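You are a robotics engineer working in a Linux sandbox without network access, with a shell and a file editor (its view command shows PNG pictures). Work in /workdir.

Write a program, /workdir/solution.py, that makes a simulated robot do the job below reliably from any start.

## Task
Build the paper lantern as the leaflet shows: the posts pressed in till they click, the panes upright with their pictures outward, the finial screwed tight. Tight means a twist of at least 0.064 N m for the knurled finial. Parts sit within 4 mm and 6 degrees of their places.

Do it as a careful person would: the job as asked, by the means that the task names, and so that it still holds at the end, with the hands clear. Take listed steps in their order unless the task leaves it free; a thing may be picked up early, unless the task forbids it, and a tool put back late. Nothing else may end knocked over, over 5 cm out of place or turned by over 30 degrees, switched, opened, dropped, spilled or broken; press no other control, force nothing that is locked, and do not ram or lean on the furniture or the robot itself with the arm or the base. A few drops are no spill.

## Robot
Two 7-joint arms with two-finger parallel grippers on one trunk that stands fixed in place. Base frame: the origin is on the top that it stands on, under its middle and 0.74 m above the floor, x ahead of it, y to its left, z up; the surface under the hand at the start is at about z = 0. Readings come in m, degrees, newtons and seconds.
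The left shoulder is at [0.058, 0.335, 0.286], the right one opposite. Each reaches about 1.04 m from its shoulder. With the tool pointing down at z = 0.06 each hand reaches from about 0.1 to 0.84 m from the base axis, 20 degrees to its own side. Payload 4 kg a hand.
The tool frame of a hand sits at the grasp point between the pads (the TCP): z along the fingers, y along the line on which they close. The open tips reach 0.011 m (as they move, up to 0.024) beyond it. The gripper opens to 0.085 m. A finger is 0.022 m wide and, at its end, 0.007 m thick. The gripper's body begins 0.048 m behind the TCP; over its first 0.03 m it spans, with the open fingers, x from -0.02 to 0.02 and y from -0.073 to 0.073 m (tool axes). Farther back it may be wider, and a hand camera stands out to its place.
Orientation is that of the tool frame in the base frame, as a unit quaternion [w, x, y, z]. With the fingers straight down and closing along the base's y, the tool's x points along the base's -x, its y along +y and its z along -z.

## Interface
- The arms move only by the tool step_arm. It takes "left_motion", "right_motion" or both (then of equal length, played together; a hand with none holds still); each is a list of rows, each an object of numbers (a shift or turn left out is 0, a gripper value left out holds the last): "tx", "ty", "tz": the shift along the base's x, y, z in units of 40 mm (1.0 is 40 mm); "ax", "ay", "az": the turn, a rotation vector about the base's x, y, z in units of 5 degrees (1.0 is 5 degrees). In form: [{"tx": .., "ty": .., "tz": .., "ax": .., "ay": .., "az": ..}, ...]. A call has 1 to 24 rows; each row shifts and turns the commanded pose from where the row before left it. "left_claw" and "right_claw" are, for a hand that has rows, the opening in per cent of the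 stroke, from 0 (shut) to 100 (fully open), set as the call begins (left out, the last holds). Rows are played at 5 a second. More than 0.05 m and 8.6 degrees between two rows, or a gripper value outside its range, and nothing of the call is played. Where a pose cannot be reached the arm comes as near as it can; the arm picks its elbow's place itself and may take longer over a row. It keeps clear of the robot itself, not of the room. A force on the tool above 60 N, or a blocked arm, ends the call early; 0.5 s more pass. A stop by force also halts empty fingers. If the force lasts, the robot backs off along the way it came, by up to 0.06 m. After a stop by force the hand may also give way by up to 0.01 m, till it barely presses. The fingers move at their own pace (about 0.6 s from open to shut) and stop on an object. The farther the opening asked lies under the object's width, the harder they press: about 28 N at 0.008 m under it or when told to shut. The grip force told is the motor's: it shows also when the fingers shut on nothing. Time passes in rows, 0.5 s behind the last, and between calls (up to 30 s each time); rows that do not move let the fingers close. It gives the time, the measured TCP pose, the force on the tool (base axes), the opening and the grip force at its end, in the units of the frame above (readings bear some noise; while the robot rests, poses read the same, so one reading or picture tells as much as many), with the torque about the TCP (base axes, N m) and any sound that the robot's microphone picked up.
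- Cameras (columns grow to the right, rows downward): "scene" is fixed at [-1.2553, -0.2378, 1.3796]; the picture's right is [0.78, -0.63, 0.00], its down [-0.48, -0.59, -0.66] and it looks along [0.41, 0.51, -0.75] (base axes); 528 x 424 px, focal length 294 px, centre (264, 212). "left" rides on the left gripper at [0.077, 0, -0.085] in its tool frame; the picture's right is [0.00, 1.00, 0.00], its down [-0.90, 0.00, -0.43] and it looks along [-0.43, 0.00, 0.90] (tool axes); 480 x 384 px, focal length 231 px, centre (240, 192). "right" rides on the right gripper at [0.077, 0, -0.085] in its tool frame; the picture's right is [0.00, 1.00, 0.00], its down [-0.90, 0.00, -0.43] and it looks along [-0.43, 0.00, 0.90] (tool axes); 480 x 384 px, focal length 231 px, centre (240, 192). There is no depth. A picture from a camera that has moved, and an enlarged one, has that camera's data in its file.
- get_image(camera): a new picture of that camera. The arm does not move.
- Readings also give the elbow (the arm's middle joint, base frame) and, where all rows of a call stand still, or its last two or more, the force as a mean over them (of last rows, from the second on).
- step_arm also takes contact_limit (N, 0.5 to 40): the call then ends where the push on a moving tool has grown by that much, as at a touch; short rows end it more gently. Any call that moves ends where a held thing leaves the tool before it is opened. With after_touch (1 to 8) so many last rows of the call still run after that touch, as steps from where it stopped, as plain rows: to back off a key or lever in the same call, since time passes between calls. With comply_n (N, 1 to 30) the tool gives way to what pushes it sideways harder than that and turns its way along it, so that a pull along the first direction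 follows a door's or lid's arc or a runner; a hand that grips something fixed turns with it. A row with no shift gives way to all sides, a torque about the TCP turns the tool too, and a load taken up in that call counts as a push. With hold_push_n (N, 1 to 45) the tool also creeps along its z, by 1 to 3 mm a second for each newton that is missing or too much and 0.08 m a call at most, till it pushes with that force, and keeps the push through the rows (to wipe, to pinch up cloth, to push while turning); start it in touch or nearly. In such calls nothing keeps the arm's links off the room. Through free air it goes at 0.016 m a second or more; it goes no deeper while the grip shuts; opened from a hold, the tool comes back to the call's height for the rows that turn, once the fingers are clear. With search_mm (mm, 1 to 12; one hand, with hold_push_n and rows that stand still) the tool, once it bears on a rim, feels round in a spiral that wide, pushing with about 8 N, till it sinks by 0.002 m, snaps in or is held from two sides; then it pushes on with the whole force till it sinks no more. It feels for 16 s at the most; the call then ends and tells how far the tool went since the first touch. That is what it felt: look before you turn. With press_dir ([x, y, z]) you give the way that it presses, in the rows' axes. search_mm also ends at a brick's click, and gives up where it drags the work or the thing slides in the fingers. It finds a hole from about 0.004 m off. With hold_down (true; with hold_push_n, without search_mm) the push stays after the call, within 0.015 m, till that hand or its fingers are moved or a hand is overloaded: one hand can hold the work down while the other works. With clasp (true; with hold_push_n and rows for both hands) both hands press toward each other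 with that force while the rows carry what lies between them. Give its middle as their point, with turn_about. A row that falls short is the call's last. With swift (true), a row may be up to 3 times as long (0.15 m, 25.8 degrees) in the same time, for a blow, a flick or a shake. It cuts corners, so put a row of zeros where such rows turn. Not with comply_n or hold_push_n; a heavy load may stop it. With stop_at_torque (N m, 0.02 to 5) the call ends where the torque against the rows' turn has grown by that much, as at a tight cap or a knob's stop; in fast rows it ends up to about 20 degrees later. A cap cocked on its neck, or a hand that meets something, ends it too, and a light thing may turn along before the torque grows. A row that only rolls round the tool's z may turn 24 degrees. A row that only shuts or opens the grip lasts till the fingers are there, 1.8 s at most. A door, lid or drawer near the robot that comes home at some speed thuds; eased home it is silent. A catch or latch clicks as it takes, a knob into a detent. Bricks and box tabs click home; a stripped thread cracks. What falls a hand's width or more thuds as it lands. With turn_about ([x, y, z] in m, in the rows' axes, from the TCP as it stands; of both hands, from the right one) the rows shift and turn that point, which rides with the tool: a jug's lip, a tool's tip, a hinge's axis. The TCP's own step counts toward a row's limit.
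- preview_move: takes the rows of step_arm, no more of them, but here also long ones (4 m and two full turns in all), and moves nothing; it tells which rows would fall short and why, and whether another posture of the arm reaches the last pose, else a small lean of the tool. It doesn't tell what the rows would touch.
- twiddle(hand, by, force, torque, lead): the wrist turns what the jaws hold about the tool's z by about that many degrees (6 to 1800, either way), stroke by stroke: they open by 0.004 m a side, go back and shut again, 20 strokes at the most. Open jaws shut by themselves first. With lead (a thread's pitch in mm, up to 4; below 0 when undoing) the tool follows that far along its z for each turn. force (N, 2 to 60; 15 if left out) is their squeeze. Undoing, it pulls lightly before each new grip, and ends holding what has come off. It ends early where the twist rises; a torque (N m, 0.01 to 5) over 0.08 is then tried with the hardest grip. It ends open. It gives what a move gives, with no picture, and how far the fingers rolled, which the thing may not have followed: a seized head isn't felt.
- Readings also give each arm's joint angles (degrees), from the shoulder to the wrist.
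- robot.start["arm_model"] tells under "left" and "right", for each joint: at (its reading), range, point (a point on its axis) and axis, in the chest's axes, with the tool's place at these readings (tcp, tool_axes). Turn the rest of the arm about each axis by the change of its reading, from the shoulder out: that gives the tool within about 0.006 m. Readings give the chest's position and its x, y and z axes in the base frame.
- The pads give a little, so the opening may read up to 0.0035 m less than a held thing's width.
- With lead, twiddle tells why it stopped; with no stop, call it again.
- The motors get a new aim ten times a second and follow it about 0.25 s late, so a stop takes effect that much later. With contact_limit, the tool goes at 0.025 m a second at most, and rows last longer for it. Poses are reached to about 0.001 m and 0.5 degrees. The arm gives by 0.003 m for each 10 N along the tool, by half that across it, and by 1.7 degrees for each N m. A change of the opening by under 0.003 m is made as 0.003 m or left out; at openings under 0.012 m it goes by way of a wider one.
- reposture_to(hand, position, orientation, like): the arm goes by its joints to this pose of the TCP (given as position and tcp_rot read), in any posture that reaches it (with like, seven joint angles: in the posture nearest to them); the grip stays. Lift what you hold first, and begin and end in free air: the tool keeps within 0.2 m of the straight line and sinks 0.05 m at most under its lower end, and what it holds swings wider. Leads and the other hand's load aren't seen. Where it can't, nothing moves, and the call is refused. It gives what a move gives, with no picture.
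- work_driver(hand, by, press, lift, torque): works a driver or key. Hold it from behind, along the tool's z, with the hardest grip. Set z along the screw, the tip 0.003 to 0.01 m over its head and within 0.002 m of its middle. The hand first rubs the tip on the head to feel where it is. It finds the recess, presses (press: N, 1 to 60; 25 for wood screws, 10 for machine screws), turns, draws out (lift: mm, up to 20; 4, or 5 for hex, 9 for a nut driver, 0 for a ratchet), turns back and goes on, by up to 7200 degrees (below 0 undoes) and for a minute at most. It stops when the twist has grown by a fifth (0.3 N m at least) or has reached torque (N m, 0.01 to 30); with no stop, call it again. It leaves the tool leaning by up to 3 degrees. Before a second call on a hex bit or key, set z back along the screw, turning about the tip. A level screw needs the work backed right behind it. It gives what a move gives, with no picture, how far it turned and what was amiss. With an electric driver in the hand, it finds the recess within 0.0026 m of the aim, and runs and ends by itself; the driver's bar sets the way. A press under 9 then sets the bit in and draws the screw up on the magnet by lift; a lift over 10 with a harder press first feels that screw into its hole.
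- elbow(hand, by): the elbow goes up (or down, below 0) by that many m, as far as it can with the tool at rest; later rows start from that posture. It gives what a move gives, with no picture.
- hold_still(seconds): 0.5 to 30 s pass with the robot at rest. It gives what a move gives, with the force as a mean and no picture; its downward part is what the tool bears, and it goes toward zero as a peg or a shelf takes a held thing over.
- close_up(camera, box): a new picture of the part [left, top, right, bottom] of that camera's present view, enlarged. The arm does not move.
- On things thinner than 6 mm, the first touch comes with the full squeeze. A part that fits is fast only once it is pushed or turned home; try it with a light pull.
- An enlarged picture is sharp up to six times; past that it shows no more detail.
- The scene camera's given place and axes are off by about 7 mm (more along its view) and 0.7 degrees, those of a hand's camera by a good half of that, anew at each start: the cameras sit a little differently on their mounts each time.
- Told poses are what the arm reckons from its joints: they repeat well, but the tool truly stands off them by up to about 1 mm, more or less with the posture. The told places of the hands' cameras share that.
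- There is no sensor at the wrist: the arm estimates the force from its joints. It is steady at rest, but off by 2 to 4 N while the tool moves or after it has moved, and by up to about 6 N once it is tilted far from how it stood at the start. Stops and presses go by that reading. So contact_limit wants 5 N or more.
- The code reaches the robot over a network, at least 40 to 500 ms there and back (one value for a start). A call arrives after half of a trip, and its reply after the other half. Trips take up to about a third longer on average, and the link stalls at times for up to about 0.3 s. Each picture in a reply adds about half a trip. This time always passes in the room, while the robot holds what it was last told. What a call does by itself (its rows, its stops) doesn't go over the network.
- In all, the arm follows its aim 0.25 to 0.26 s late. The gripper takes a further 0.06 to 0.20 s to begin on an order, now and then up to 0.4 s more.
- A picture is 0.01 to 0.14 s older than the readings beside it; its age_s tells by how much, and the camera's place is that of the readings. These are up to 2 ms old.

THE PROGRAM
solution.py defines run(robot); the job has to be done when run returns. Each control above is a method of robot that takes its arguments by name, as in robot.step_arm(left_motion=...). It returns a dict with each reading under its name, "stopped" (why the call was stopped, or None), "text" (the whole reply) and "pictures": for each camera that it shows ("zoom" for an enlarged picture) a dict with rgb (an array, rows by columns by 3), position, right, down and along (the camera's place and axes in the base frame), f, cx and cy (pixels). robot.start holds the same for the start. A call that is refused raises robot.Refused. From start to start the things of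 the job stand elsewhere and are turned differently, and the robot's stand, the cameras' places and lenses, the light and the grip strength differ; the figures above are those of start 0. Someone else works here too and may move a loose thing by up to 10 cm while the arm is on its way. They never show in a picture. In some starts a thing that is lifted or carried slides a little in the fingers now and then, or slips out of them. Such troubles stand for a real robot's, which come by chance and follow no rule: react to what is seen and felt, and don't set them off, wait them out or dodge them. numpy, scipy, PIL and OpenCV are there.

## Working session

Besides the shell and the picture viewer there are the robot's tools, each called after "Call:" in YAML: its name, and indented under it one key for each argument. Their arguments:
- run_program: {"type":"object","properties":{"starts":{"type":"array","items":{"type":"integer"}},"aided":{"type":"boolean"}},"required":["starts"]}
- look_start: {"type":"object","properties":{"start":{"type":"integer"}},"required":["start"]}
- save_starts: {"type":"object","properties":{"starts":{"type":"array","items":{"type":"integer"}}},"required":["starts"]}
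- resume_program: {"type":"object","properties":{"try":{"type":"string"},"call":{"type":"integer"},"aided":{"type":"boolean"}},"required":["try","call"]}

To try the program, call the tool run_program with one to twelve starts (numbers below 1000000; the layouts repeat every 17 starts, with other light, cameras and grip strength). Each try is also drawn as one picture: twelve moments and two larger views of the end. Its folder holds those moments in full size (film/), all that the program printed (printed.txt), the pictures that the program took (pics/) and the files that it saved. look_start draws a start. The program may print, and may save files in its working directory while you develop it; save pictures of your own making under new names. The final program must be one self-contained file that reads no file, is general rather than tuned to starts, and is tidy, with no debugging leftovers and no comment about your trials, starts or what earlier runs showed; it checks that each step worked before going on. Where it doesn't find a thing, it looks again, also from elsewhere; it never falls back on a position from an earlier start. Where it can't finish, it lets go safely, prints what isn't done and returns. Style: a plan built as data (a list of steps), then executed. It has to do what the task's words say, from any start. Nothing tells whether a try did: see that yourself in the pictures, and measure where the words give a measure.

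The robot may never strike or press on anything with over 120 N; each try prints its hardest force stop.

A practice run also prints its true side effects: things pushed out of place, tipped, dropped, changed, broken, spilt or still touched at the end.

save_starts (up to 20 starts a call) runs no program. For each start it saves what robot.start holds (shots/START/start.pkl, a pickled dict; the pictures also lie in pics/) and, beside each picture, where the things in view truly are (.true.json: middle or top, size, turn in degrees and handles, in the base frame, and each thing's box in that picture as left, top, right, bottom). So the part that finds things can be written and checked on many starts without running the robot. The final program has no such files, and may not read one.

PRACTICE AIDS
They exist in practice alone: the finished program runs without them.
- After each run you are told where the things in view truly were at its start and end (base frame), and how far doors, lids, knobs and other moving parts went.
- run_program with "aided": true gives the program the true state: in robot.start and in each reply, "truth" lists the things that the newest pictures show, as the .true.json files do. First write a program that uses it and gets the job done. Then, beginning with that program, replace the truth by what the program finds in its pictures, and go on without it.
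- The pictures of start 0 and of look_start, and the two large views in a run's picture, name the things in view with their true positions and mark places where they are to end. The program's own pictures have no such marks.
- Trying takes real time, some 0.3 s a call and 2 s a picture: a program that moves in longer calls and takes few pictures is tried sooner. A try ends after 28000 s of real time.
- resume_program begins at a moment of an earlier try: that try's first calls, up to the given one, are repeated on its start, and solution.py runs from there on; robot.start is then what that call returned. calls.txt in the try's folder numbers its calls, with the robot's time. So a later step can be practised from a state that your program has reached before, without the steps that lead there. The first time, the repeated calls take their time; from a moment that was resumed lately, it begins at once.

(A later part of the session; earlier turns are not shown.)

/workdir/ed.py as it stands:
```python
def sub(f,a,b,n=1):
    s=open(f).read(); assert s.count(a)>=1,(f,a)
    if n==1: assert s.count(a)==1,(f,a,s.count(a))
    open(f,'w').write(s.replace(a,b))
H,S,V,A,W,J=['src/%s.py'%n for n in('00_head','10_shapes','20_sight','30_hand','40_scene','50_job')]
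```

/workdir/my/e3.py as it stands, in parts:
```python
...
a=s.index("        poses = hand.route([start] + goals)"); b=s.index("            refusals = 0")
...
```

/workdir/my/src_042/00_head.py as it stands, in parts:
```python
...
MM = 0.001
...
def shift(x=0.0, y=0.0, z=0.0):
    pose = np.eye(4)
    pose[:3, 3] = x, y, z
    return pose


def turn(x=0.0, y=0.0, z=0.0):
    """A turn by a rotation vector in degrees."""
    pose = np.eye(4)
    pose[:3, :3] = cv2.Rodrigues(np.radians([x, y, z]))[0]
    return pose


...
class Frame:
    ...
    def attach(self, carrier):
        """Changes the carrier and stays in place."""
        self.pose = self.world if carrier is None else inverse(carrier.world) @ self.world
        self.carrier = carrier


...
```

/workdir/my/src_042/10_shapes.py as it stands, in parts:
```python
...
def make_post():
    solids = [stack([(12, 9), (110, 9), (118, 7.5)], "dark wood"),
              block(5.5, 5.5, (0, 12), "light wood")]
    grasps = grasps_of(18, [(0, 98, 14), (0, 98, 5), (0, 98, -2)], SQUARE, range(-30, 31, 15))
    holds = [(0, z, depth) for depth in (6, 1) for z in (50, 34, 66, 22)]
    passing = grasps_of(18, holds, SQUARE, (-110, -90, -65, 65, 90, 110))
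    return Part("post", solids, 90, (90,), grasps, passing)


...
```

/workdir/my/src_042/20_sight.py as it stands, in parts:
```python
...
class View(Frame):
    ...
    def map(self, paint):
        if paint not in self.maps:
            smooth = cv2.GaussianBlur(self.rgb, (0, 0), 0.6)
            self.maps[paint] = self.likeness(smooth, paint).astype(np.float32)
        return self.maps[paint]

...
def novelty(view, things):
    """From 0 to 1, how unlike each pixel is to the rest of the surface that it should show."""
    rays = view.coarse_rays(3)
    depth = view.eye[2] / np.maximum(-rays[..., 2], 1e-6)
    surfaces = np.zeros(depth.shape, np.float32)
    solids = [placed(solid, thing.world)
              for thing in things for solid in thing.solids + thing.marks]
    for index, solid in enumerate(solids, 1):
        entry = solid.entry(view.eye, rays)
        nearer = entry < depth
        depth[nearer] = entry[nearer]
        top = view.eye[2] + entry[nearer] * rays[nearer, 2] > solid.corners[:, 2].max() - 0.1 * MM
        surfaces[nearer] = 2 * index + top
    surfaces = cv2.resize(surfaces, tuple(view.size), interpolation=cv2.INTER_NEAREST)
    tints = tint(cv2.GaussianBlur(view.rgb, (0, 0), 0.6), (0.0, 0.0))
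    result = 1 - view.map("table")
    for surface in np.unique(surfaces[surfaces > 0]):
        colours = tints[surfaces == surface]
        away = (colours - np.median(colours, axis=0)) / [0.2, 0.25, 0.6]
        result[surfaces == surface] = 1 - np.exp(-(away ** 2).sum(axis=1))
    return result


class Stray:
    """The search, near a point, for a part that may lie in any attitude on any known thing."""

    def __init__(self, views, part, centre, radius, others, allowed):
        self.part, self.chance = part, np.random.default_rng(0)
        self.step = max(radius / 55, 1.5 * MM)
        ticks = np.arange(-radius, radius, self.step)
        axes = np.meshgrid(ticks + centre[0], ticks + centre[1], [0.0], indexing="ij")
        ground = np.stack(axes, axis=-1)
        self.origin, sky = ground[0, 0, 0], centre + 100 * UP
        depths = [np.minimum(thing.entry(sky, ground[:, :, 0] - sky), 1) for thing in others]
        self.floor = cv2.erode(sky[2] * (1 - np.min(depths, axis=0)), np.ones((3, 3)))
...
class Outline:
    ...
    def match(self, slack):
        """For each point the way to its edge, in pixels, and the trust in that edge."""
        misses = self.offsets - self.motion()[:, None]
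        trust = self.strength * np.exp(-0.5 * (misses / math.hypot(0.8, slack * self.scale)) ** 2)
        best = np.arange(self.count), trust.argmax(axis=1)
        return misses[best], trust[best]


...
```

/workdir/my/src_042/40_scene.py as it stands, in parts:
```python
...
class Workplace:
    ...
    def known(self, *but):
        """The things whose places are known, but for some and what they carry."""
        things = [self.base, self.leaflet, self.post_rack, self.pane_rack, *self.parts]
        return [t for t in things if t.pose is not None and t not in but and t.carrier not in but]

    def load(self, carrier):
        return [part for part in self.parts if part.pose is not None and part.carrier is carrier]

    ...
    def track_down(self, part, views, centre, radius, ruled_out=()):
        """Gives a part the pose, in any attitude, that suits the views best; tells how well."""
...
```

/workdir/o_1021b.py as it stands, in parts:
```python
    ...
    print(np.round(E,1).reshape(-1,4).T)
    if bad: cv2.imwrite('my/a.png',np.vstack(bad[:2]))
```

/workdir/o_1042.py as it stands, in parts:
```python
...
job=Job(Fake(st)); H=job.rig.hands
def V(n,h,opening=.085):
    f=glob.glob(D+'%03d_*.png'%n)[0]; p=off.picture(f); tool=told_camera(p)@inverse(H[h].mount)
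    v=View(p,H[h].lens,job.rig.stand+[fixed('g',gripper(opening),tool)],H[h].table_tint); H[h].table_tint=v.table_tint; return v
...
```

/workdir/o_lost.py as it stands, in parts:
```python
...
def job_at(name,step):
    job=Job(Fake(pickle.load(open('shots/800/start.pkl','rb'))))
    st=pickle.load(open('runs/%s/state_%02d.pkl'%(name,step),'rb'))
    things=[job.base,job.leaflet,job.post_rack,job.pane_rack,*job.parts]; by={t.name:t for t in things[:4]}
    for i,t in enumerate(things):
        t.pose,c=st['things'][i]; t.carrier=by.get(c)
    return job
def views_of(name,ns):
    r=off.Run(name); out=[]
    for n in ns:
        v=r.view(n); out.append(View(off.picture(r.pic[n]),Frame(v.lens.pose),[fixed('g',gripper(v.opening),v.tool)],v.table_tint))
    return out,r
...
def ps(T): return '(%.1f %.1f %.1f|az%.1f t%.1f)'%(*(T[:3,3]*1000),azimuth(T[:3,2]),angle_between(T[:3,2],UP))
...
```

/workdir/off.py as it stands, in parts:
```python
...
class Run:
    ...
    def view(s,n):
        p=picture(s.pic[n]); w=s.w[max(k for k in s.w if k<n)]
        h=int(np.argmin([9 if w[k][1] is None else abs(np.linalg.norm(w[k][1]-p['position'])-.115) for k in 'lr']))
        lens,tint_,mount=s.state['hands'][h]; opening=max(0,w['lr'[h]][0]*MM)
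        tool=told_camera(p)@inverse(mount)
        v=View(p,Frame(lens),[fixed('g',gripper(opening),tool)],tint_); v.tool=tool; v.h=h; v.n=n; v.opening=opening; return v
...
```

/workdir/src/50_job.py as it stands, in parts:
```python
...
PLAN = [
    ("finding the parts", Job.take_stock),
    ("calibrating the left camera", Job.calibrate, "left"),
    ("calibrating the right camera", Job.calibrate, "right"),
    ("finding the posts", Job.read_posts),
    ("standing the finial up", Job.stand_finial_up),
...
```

```bash
cd /workdir && cat my/x_drop.py; cat > o_1042b.py <<'EOF'
from o_1042 import *
post=job.posts[1]
def go(tag):
    for ns,c,r in(((243,247),(.345,-.045,0),.22),((243,247,272,277),(.345,-.045,0),.22),((250,254,262),(.34,-.05,0),.1),((310,316),(.3,-.15,0),.26)):
        vs=[V(n,1) for n in ns]; post.pose=None; t0=time.time()
        s=job.track_down(post,vs,np.array(c),r); print(tag,ns,round(s,2),post.pose is not None and (ps(post.pose),(post.middle*1e3).round()),'%.1fs'%(time.time()-t0))
go('stale roof')
job.roof.pose=shift(.407,-.149,0); go('true roof')
job.roof.pose=shift(.417,-.19,0); post.pose=None
ims=[]
for n in (243,247,250,254):
    v=V(n,1); N=novelty(v,job.known()); g=lambda a:np.repeat((a*255).astype(np.uint8)[...,None],3,2)
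    ims.append(np.vstack([v.rgb[...,::-1].astype(np.uint8),g(N*v.map('dark wood'))]))
cv2.imwrite('my/a.png',np.hstack(ims))
EOF
python3 o_1042b.py
```

```text
# ---- practice harness: opens the claw in mid carry, to exercise the recovery code
_rng=[None]; _todo=[None]
_lu=Job.line_up
def _line_up(self,hand,place,entry):
    if _rng[0] is None:
        _rng[0]=np.random.default_rng(int(self.rig.robot.start['pictures']['scene']['rgb'].sum())+_SEED)
        r=_rng[0]; panes=list(self.panes.values())
        _todo[0]=[self.posts[i] for i in r.permutation(4)[:_DROPS.get('post',0)]]+[panes[i] for i in r.permutation(4)[:_DROPS.get('pane',0)]]
        _todo[0]+=[p for p in(self.tea_light,self.roof,self.finial) if r.random()<_DROPS.get(p.name,0)]
    if hand.held in _todo[0]:
        _todo[0].remove(hand.held); hand.drop_at=_rng[0].random()
    return _lu(self,hand,place,entry)
Job.line_up=_line_up
_pl=Hand.play
def _play(self,rows,opening=None,**o):
    share=getattr(self,'drop_at',None)
    if share is None or not self.held: return _pl(self,rows,opening,**o)
    self.drop_at=None; n=int(share*len(rows))
    if n: _pl(self,rows[:n])
    _p('   DROP',self.held.name,_ps(self.held.world),'share %.2f'%share)
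    self.rig.call('step_arm',**{self.name+'_motion':(rows[n:n+1]+[STILL]*2),self.name+'_claw':min(100,100*(self.held.grasp.width+.014)/STROKE)})
    return _pl(self,[STILL]*4,0.0)
Hand.play=_play
stale roof (243, 247) 0.38 ('(354.8 -101.0 7.4|az84.6 t12.4)', array([356., -88.,  65.])) 1.3s
stale roof (243, 247, 272, 277) 0.79 ('(248.6 -198.0 126.5|az60.2 t179.3)', array([ 249., -197.,   67.])) 2.0s
stale roof (250, 254, 262) 0.29 ('(366.0 -49.6 82.3|az-98.5 t136.9)', array([360., -90.,  39.])) 2.2s
stale roof (310, 316) 0.47 ('(352.0 -99.3 13.2|az0.5 t94.0)', array([411., -99.,   9.])) 1.2s
true roof (243, 247) 0.45 ('(356.9 -104.4 18.4|az99.9 t18.0)', array([354., -86.,  75.])) 1.2s
true roof (243, 247, 272, 277) 0.91 ('(249.3 -196.2 135.5|az-139.4 t179.8)', array([ 249., -196.,   77.])) 2.0s
true roof (250, 254, 262) 0.92 ('(357.2 -85.1 32.3|az104.5 t88.1)', array([342., -28.,  34.])) 2.3s
true roof (310, 316) 0.89 ('(249.2 -196.4 12.2|az72.2 t0.3)', array([ 249., -196.,   71.])) 1.2s
```

View /workdir/my/a.png

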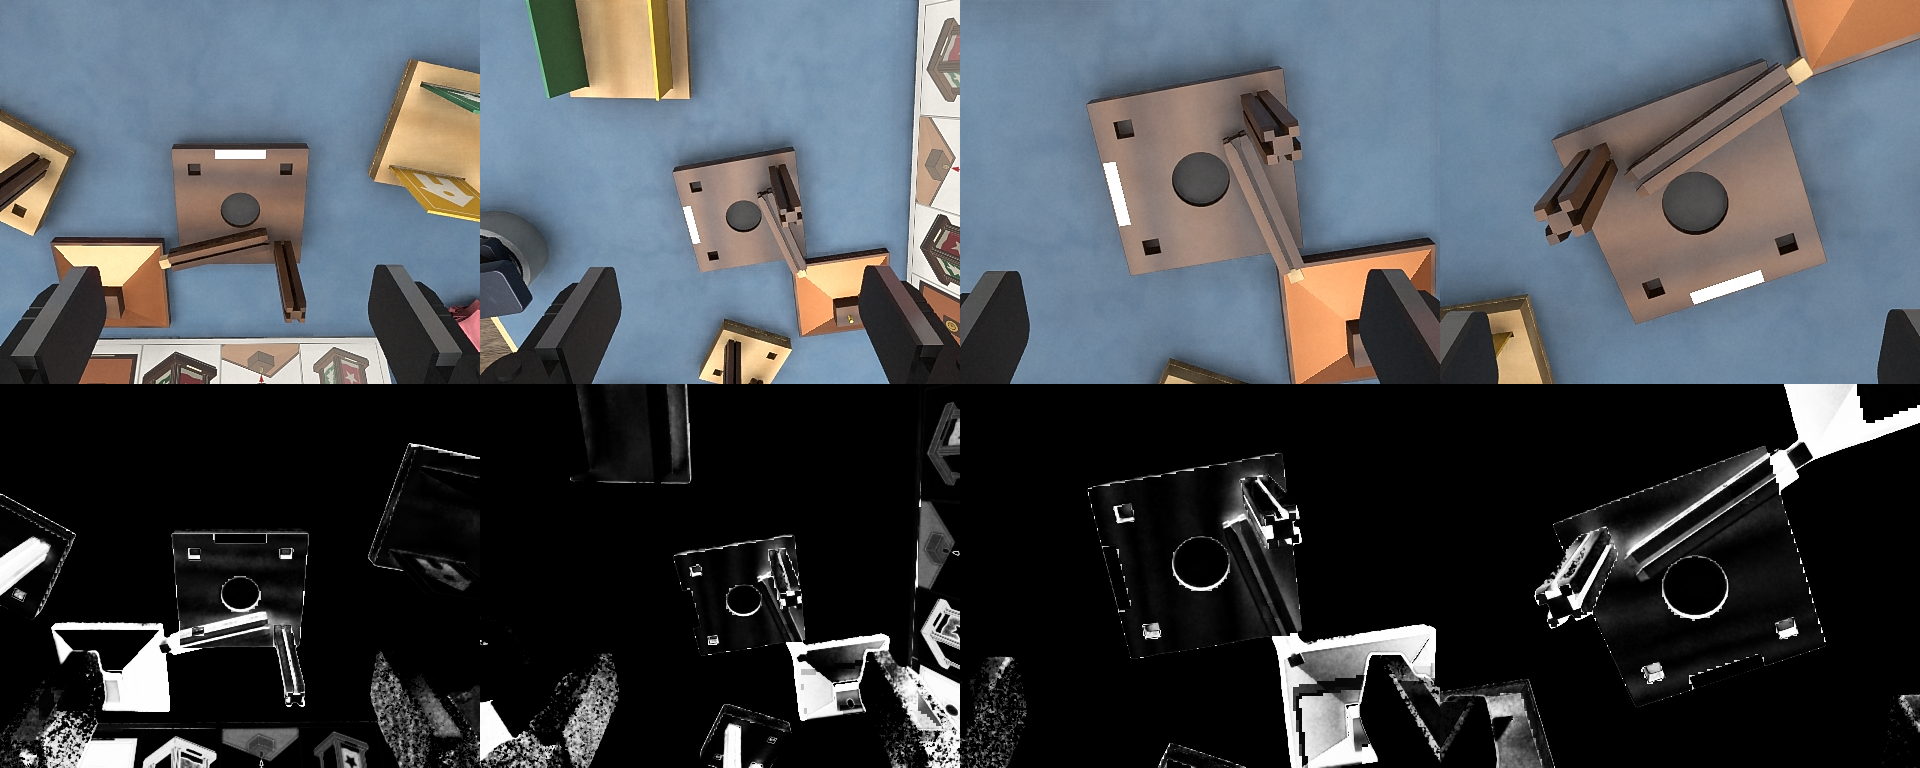

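```bash
cd /workdir && cp -r src my/src_058 && cat > e.py <<'EOF'
from ed import *
sub(V,'''        result[surfaces == surface] = 1 - np.exp(-(away ** 2).sum(axis=1))
    return result
''','''        result[surfaces == surface] = 1 - np.exp(-(away ** 2).sum(axis=1))
    return np.maximum(result, relief(tints[..., 2], surfaces, view.focal / np.median(depth)))


def relief(lightness, surfaces, scale):
    """From 0 to 1, where a level top, which should be smooth, shows edges close together."""
    def brush(width):
        size = 2 * min(round(width * scale / 2), 20) + 1
        return cv2.getStructuringElement(cv2.MORPH_ELLIPSE, (size, size))

    slope = np.hypot(*np.gradient(cv2.GaussianBlur(lightness, (0, 0), 0.7)))
    border = cv2.morphologyEx(surfaces, cv2.MORPH_GRADIENT, brush(7 * MM)) > 0
    edges = expit((slope - 0.018) / 0.003) * (surfaces % 2) * ~border
    return cv2.morphologyEx(np.float32(edges), cv2.MORPH_CLOSE, brush(10 * MM))
''')
EOF
PYTHONPATH=. python3 e.py && cat >> o_1042.py <<'EOF'
job.posts[2].pose,job.posts[3].pose=shift(.25,-.196,.01)@turn(z=-122),shift(.269,-.279,.01)@turn(z=-122)
for p in job.posts[2:]: p.attach(job.post_rack)
job.posts[1].pose=None
EOF
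python3 o_1042b.py
```

```text
stale roof (243, 247) 0.83 ('(357.3 -85.2 33.5|az105.2 t88.9)', array([342., -28.,  35.])) 1.4s
stale roof (243, 247, 272, 277) 0.84 ('(357.2 -85.1 33.8|az104.9 t89.8)', array([342., -28.,  34.])) 2.1s
stale roof (250, 254, 262) 0.92 ('(357.2 -85.0 32.4|az104.5 t88.2)', array([342., -28.,  34.])) 2.2s
stale roof (310, 316) 0.72 ('(357.9 -84.9 32.8|az105.2 t88.6)', array([342., -28.,  34.])) 1.3s
true roof (243, 247) 0.84 ('(357.1 -85.2 33.7|az105.1 t89.0)', array([342., -28.,  35.])) 1.2s
true roof (243, 247, 272, 277) 0.85 ('(357.3 -85.1 33.8|az104.9 t89.8)', array([342., -28.,  34.])) 2.0s
true roof (250, 254, 262) 0.92 ('(357.2 -85.0 32.4|az104.5 t88.2)', array([342., -28.,  34.])) 2.1s
true roof (310, 316) 0.73 ('(358.0 -84.9 32.6|az105.2 t88.6)', array([343., -28.,  34.])) 1.2s
```

View /workdir/my/a.png

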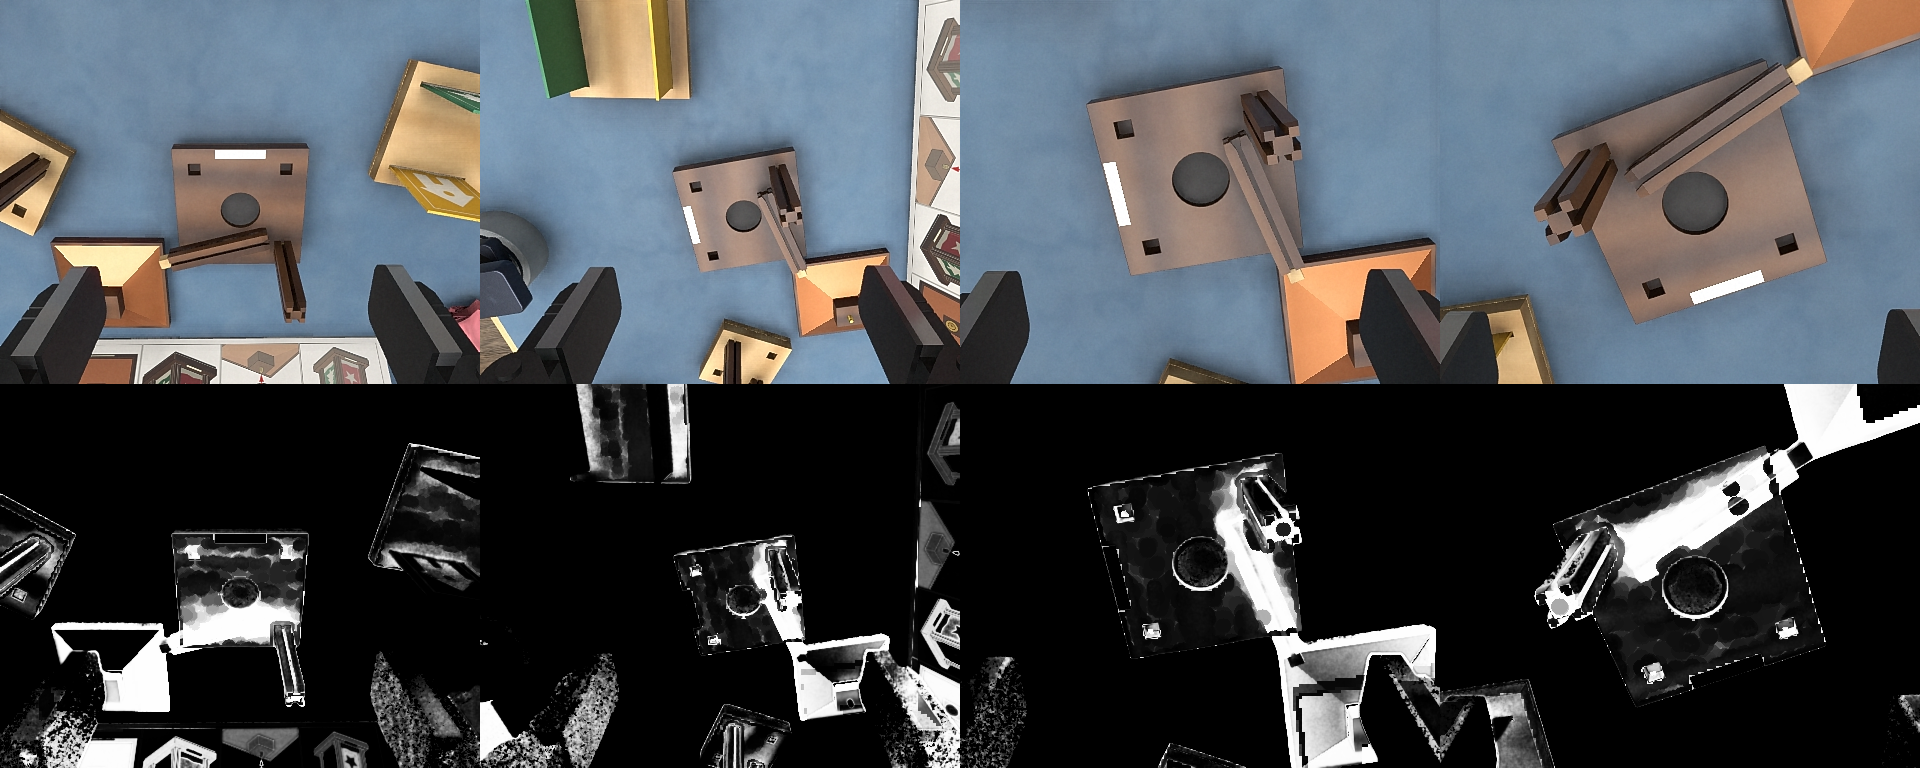

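```bash
cd /workdir && cat > e.py <<'EOF'
from ed import *
sub(V,'''    edges = expit((slope - 0.018) / 0.003) * (surfaces % 2) * ~border
''','''    edges = expit(8 * (slope / (0.012 + 2 * np.median(slope)) - 1)) * (surfaces % 2) * ~border
''')
EOF
PYTHONPATH=. python3 e.py && python3 o_1042b.py && cat > o_trk.py <<'EOF'
from o_lost import *
NAMES=[s[0] for s in PLAN]; new_relief=relief
k=int(sys.argv[1]); rng=np.random.default_rng(k); t0=time.time(); out=[]
for f in sorted(glob.glob('runs/0[2345]*/log.txt'))[::-1][k::2]:
    name=f[5:-8]
    if int(name[:3])<25 or not os.path.exists(f[:-7]+'truth.pkl'): continue
    step=None; r=None; n=collections.Counter()
    for l in open(f):
        if l.startswith('STEP'): step=next((i for i,s in enumerate(NAMES) if l.startswith('STEP '+s)),None)
        m=re.match(r'\s+track(\d+) t\d+ ([a-z ]+?) ([\d.]+) .* r([\d.]+) views (\d) call (\d+) .* true (\[.*\])',l)
        if not m or step is None or n[step]>=2: continue
        true=eval(m[7])
        if len(true)!=1 or (float(m[4])>.2 and m[5]!='2'): continue
        try:
            r=r or off.Run(name); job=job_at(name,step)
        except Exception as e: continue
        part=job.posts[step-5] if m[2]=='post' and 5<=step<=8 else next((p for p in job.parts if p.name==m[2] and m[2]!='post'),None)
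        if part is None: continue
        n[step]+=1; c=np.array(true[0][0]); ns=[x for x in r.pic if x<=int(m[6])][-int(m[5]):]
        centre=c*[1,1,0]+rng.normal(0,float(m[4])/5,3)*[1,1,0]; res=[]
        for relief in (lambda *a:0.,new_relief):
            vs,_=views_of(name,ns); part.pose=None; part.carrier=None
            s=job.track_down(part,vs,centre,float(m[4])); res+=[s,999 if part.pose is None else np.linalg.norm(part.middle-c)*1e3]
        out.append((name,m[1],m[2],float(m[4]),np.linalg.norm((c-job.base.middle)[:2]),c[2],*res))
    pickle.dump(out,open(f'my/trk{k}.pkl','wb'))
    if time.time()-t0>500: break
print(len(out),name)
EOF
(OMP_NUM_THREADS=1 python3 o_trk.py 0 & OMP_NUM_THREADS=1 python3 o_trk.py 1; wait) 2>&1 | tail; cat > o_trk2.py <<'EOF'
import pickle,collections
D=sum((pickle.load(open(f'my/trk{k}.pkl','rb')) for k in(0,1)),[]); C=collections.Counter()
for d in D:
    a,b=[s>.4 and e<(12 if d[2]=='post' or 'pane' in d[2] else 15) for s,e in(d[6:8],d[8:10])]; C[d[2].split()[-1],a,b]+=1
    if a!=b or (d[2]=='post' and not b): print(*[round(x,2) if isinstance(x,float) else x for x in d])
for k in sorted(C): print(k,C[k])
EOF
python3 o_trk2.py
```

```text
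stale roof (243, 247) 0.84 ('(357.1 -85.1 33.7|az105.1 t89.0)', array([342., -28.,  35.])) 1.3s
stale roof (243, 247, 272, 277) 0.84 ('(357.2 -85.1 33.8|az104.9 t89.8)', array([342., -28.,  34.])) 2.0s
stale roof (250, 254, 262) 0.92 ('(357.1 -84.9 32.8|az104.5 t88.2)', array([342., -28.,  35.])) 2.2s
stale roof (310, 316) 0.73 ('(357.8 -84.9 32.8|az105.2 t88.3)', array([342., -28.,  35.])) 1.3s
true roof (243, 247) 0.83 ('(357.2 -85.2 33.6|az105.2 t88.8)', array([342., -28.,  35.])) 1.3s
true roof (243, 247, 272, 277) 0.87 ('(357.0 -85.0 34.0|az104.8 t89.7)', array([342., -28.,  34.])) 2.2s
true roof (250, 254, 262) 0.92 ('(357.2 -85.0 32.4|az104.5 t88.2)', array([342., -28.,  34.])) 2.2s
true roof (310, 316) 0.73 ('(357.9 -84.9 32.7|az105.2 t88.5)', array([342., -28.,  34.])) 1.3s
48 020_start124
53 020_start138
('finial', np.False_, np.False_) 9
('finial', np.True_, np.True_) 42
('light', np.False_, np.False_) 4
('light', np.True_, np.True_) 18
('pane', np.False_, np.False_) 4
('pane', np.True_, np.True_) 20
('post', np.True_, np.True_) 2
('roof', np.True_, np.True_) 2
```

```bash
cd /workdir && sed -n 72,135p src/10_shapes.py; grep -n "sightings\|def locate" src/*.py; cat chain.sh; tail -5 runs/040_start272/solution.py; grep -h "_DROPS\s*=" runs/0[234]*/solution.py | sort | uniq -c
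```

```text
    def __init__(self, name, solids, marks=(), period=360.0):
        super().__init__()
        self.name, self.solids, self.marks, self.period = name, solids, list(marks), period
        self.paint, self.round = solids[0].paint, period == 1
        self.corners = np.vstack([solid.corners for solid in solids])
        self.centre = (self.corners.min(0) + self.corners.max(0)) / 2
        self.radius = np.linalg.norm(self.corners - self.centre, axis=1).max()
        self.rests = [np.eye(4)]
        self.last_seen, self.askew = None, False

    @property
    def extent(self):
        return apply(self.world, self.corners)

    @property
    def middle(self):
        return apply(self.world, self.centre)

    @property
    def holder(self):
        return self.carrier if isinstance(self.carrier, Hand) else None

    @property
    def upright(self):
        return self.world[2, 2] > 0.9

    def forget(self):
        """Gives up the thing's pose; where it was last stays as a hint."""
        if self.pose is not None:
            self.last_seen, self.pose, self.carrier = self.middle * [1, 1, 0], None, None

    def distance(self, points):
        local = apply(inverse(self.world), points)
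        return np.min([solid.distance(local) for solid in self.solids], axis=0)

    def entry(self, eye, rays):
        back = inverse(self.world)
        eye, rays = apply(back, eye), rays @ back[:3, :3].T
        return np.min([solid.entry(eye, rays) for solid in self.solids], axis=0)


@dataclasses.dataclass(eq=False)
class Grasp:
    """A way to hold a part."""

    pose: np.ndarray     # of the tool, in the part's frame
    width: float         # of the part between the pads
    price: float         # 0 for the firmest hold
    clasp: float = 0.0   # the opening to ask for; near the width, the grip is gentle
    plunge: float = 0.0  # how much deeper the fingers feel their way before they shut
    play: float = 0.005  # how much narrower the part may prove, once they are shut

    @property
    def open_width(self):
        return min(self.width + 0.022, STROKE)

    def on(self, part):
        """The tool's pose for taking a part. A round one turns to the pads: they close level."""
        pose = part.world @ self.pose
        if part.holder or not part.round:
            return pose
        skew = wrap(math.degrees(math.atan2(pose[2, 1], pose[2, 2])), 180)
        pivot = shift(z=tip_reach(self.width) - 5 * MM)
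src/40_scene.py:331:    def sightings(self, last):
src/40_scene.py:347:    def locate(self, thing):
src/40_scene.py:351:        for views, centre, radius in self.sightings(last):
#!/bin/bash
# chain.sh RUN : compact history of each start after the first drop
for d in runs/$1_start*; do echo "== $d"; grep "DROP\|  > \|TROUBLE\|  grasp\|END" $d/log.txt | grep -v "no hand can take\|cannot be slid" | awk '/  > /{if(a=="drag_clear")printf "d "; a=$2; next} /  grasp/{printf "%s ", substr(a,1,1) (a==""?"t":""); a=""; next} /DROP/{printf "\n%s | ", $0; a=""; next} {printf "[%s] ", $0}' | sed 's/  */ /g; s/TROUBLE //g' | cut -c1-${W:-230}; echo; done
_run=run
def run(robot):
    try: _run(_Proxy(robot))
    finally:
        _p('END',_t()); _pk.dump(_TR,open('truth.pkl','wb'))
     14 _SEED=0; _DROPS={'pane':1,'tea light':1,'roof':1,'finial':1}
      6 _SEED=0; _DROPS={'post':1,'pane':1}
      5 _SEED=0; _DROPS={'post':2,'pane':2}
```

```bash
cd /workdir && ls && cat build.sh && wc -l src/*.py && diff -r src my/src_058
```

```text
__pycache__
build.sh
chain.sh
chk.py
cstat.py
dat.py
devtail.py
dv.py
e.py
ed.py
lc.sh
lg.sh
lib0.py
log.txt
mm.py
mont.py
my
o_1021.py
o_1021b.py
o_1042.py
o_1042b.py
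o_234.py
o_cal.py
o_chain.py
o_col.py
o_drift.py
o_end.py
o_exp.py
o_f2.py
o_feas.py
o_fig.py
o_fin.py
o_fin2.py
o_flip.py
o_flip2.py
o_gr.py
o_hov.py
o_jump.py
o_lay.py
o_like.py
o_like2.py
o_like3.py
o_like4.py
o_lost.py
o_map.py
o_mc.py
o_meas.py
o_over.py
o_pane.py
o_post.py
o_rank.py
o_rank2.py
o_rank3.py
o_rank4.py
o_shape.py
o_shape2.py
o_sheet.py
o_side.py
o_slips.py
o_sur.py
o_tea.py
o_top.py
o_tpl.py
o_trk.py
o_trk2.py
o_up.py
o_up2.py
o_way.py
off.py
pics
runs
shots
solution.py
src
start0
t_survey.py
tab.py
tile.py
tr.py
#!/bin/bash
# build.sh [final]
cd /workdir
if [ "$1" = final ]; then cat src/*.py > solution.py; else cat src/*.py devtail.py $@ > solution.py; fi
python3 -c "import ast;ast.parse(open('solution.py').read())" && (python3 -m pyflakes solution.py 2>/dev/null | head); wc -l solution.py
   151 src/00_head.py
   334 src/10_shapes.py
   541 src/20_sight.py
   366 src/30_hand.py
   515 src/40_scene.py
   831 src/50_job.py
  2738 total
diff -r src/20_sight.py my/src_058/20_sight.py
247,259c247
<     return np.maximum(result, relief(tints[..., 2], surfaces, view.focal / np.median(depth)))
< 
< 
< def relief(lightness, surfaces, scale):
<     """From 0 to 1, where a level top, which should be smooth, shows edges close together."""
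<     def brush(width):
<         size = 2 * min(round(width * scale / 2), 20) + 1
<         return cv2.getStructuringElement(cv2.MORPH_ELLIPSE, (size, size))
< 
<     slope = np.hypot(*np.gradient(cv2.GaussianBlur(lightness, (0, 0), 0.7)))
<     border = cv2.morphologyEx(surfaces, cv2.MORPH_GRADIENT, brush(7 * MM)) > 0
<     edges = expit(8 * (slope / (0.012 + 2 * np.median(slope)) - 1)) * (surfaces % 2) * ~border
<     return cv2.morphologyEx(np.float32(edges), cv2.MORPH_CLOSE, brush(10 * MM))
---
>     return result
```

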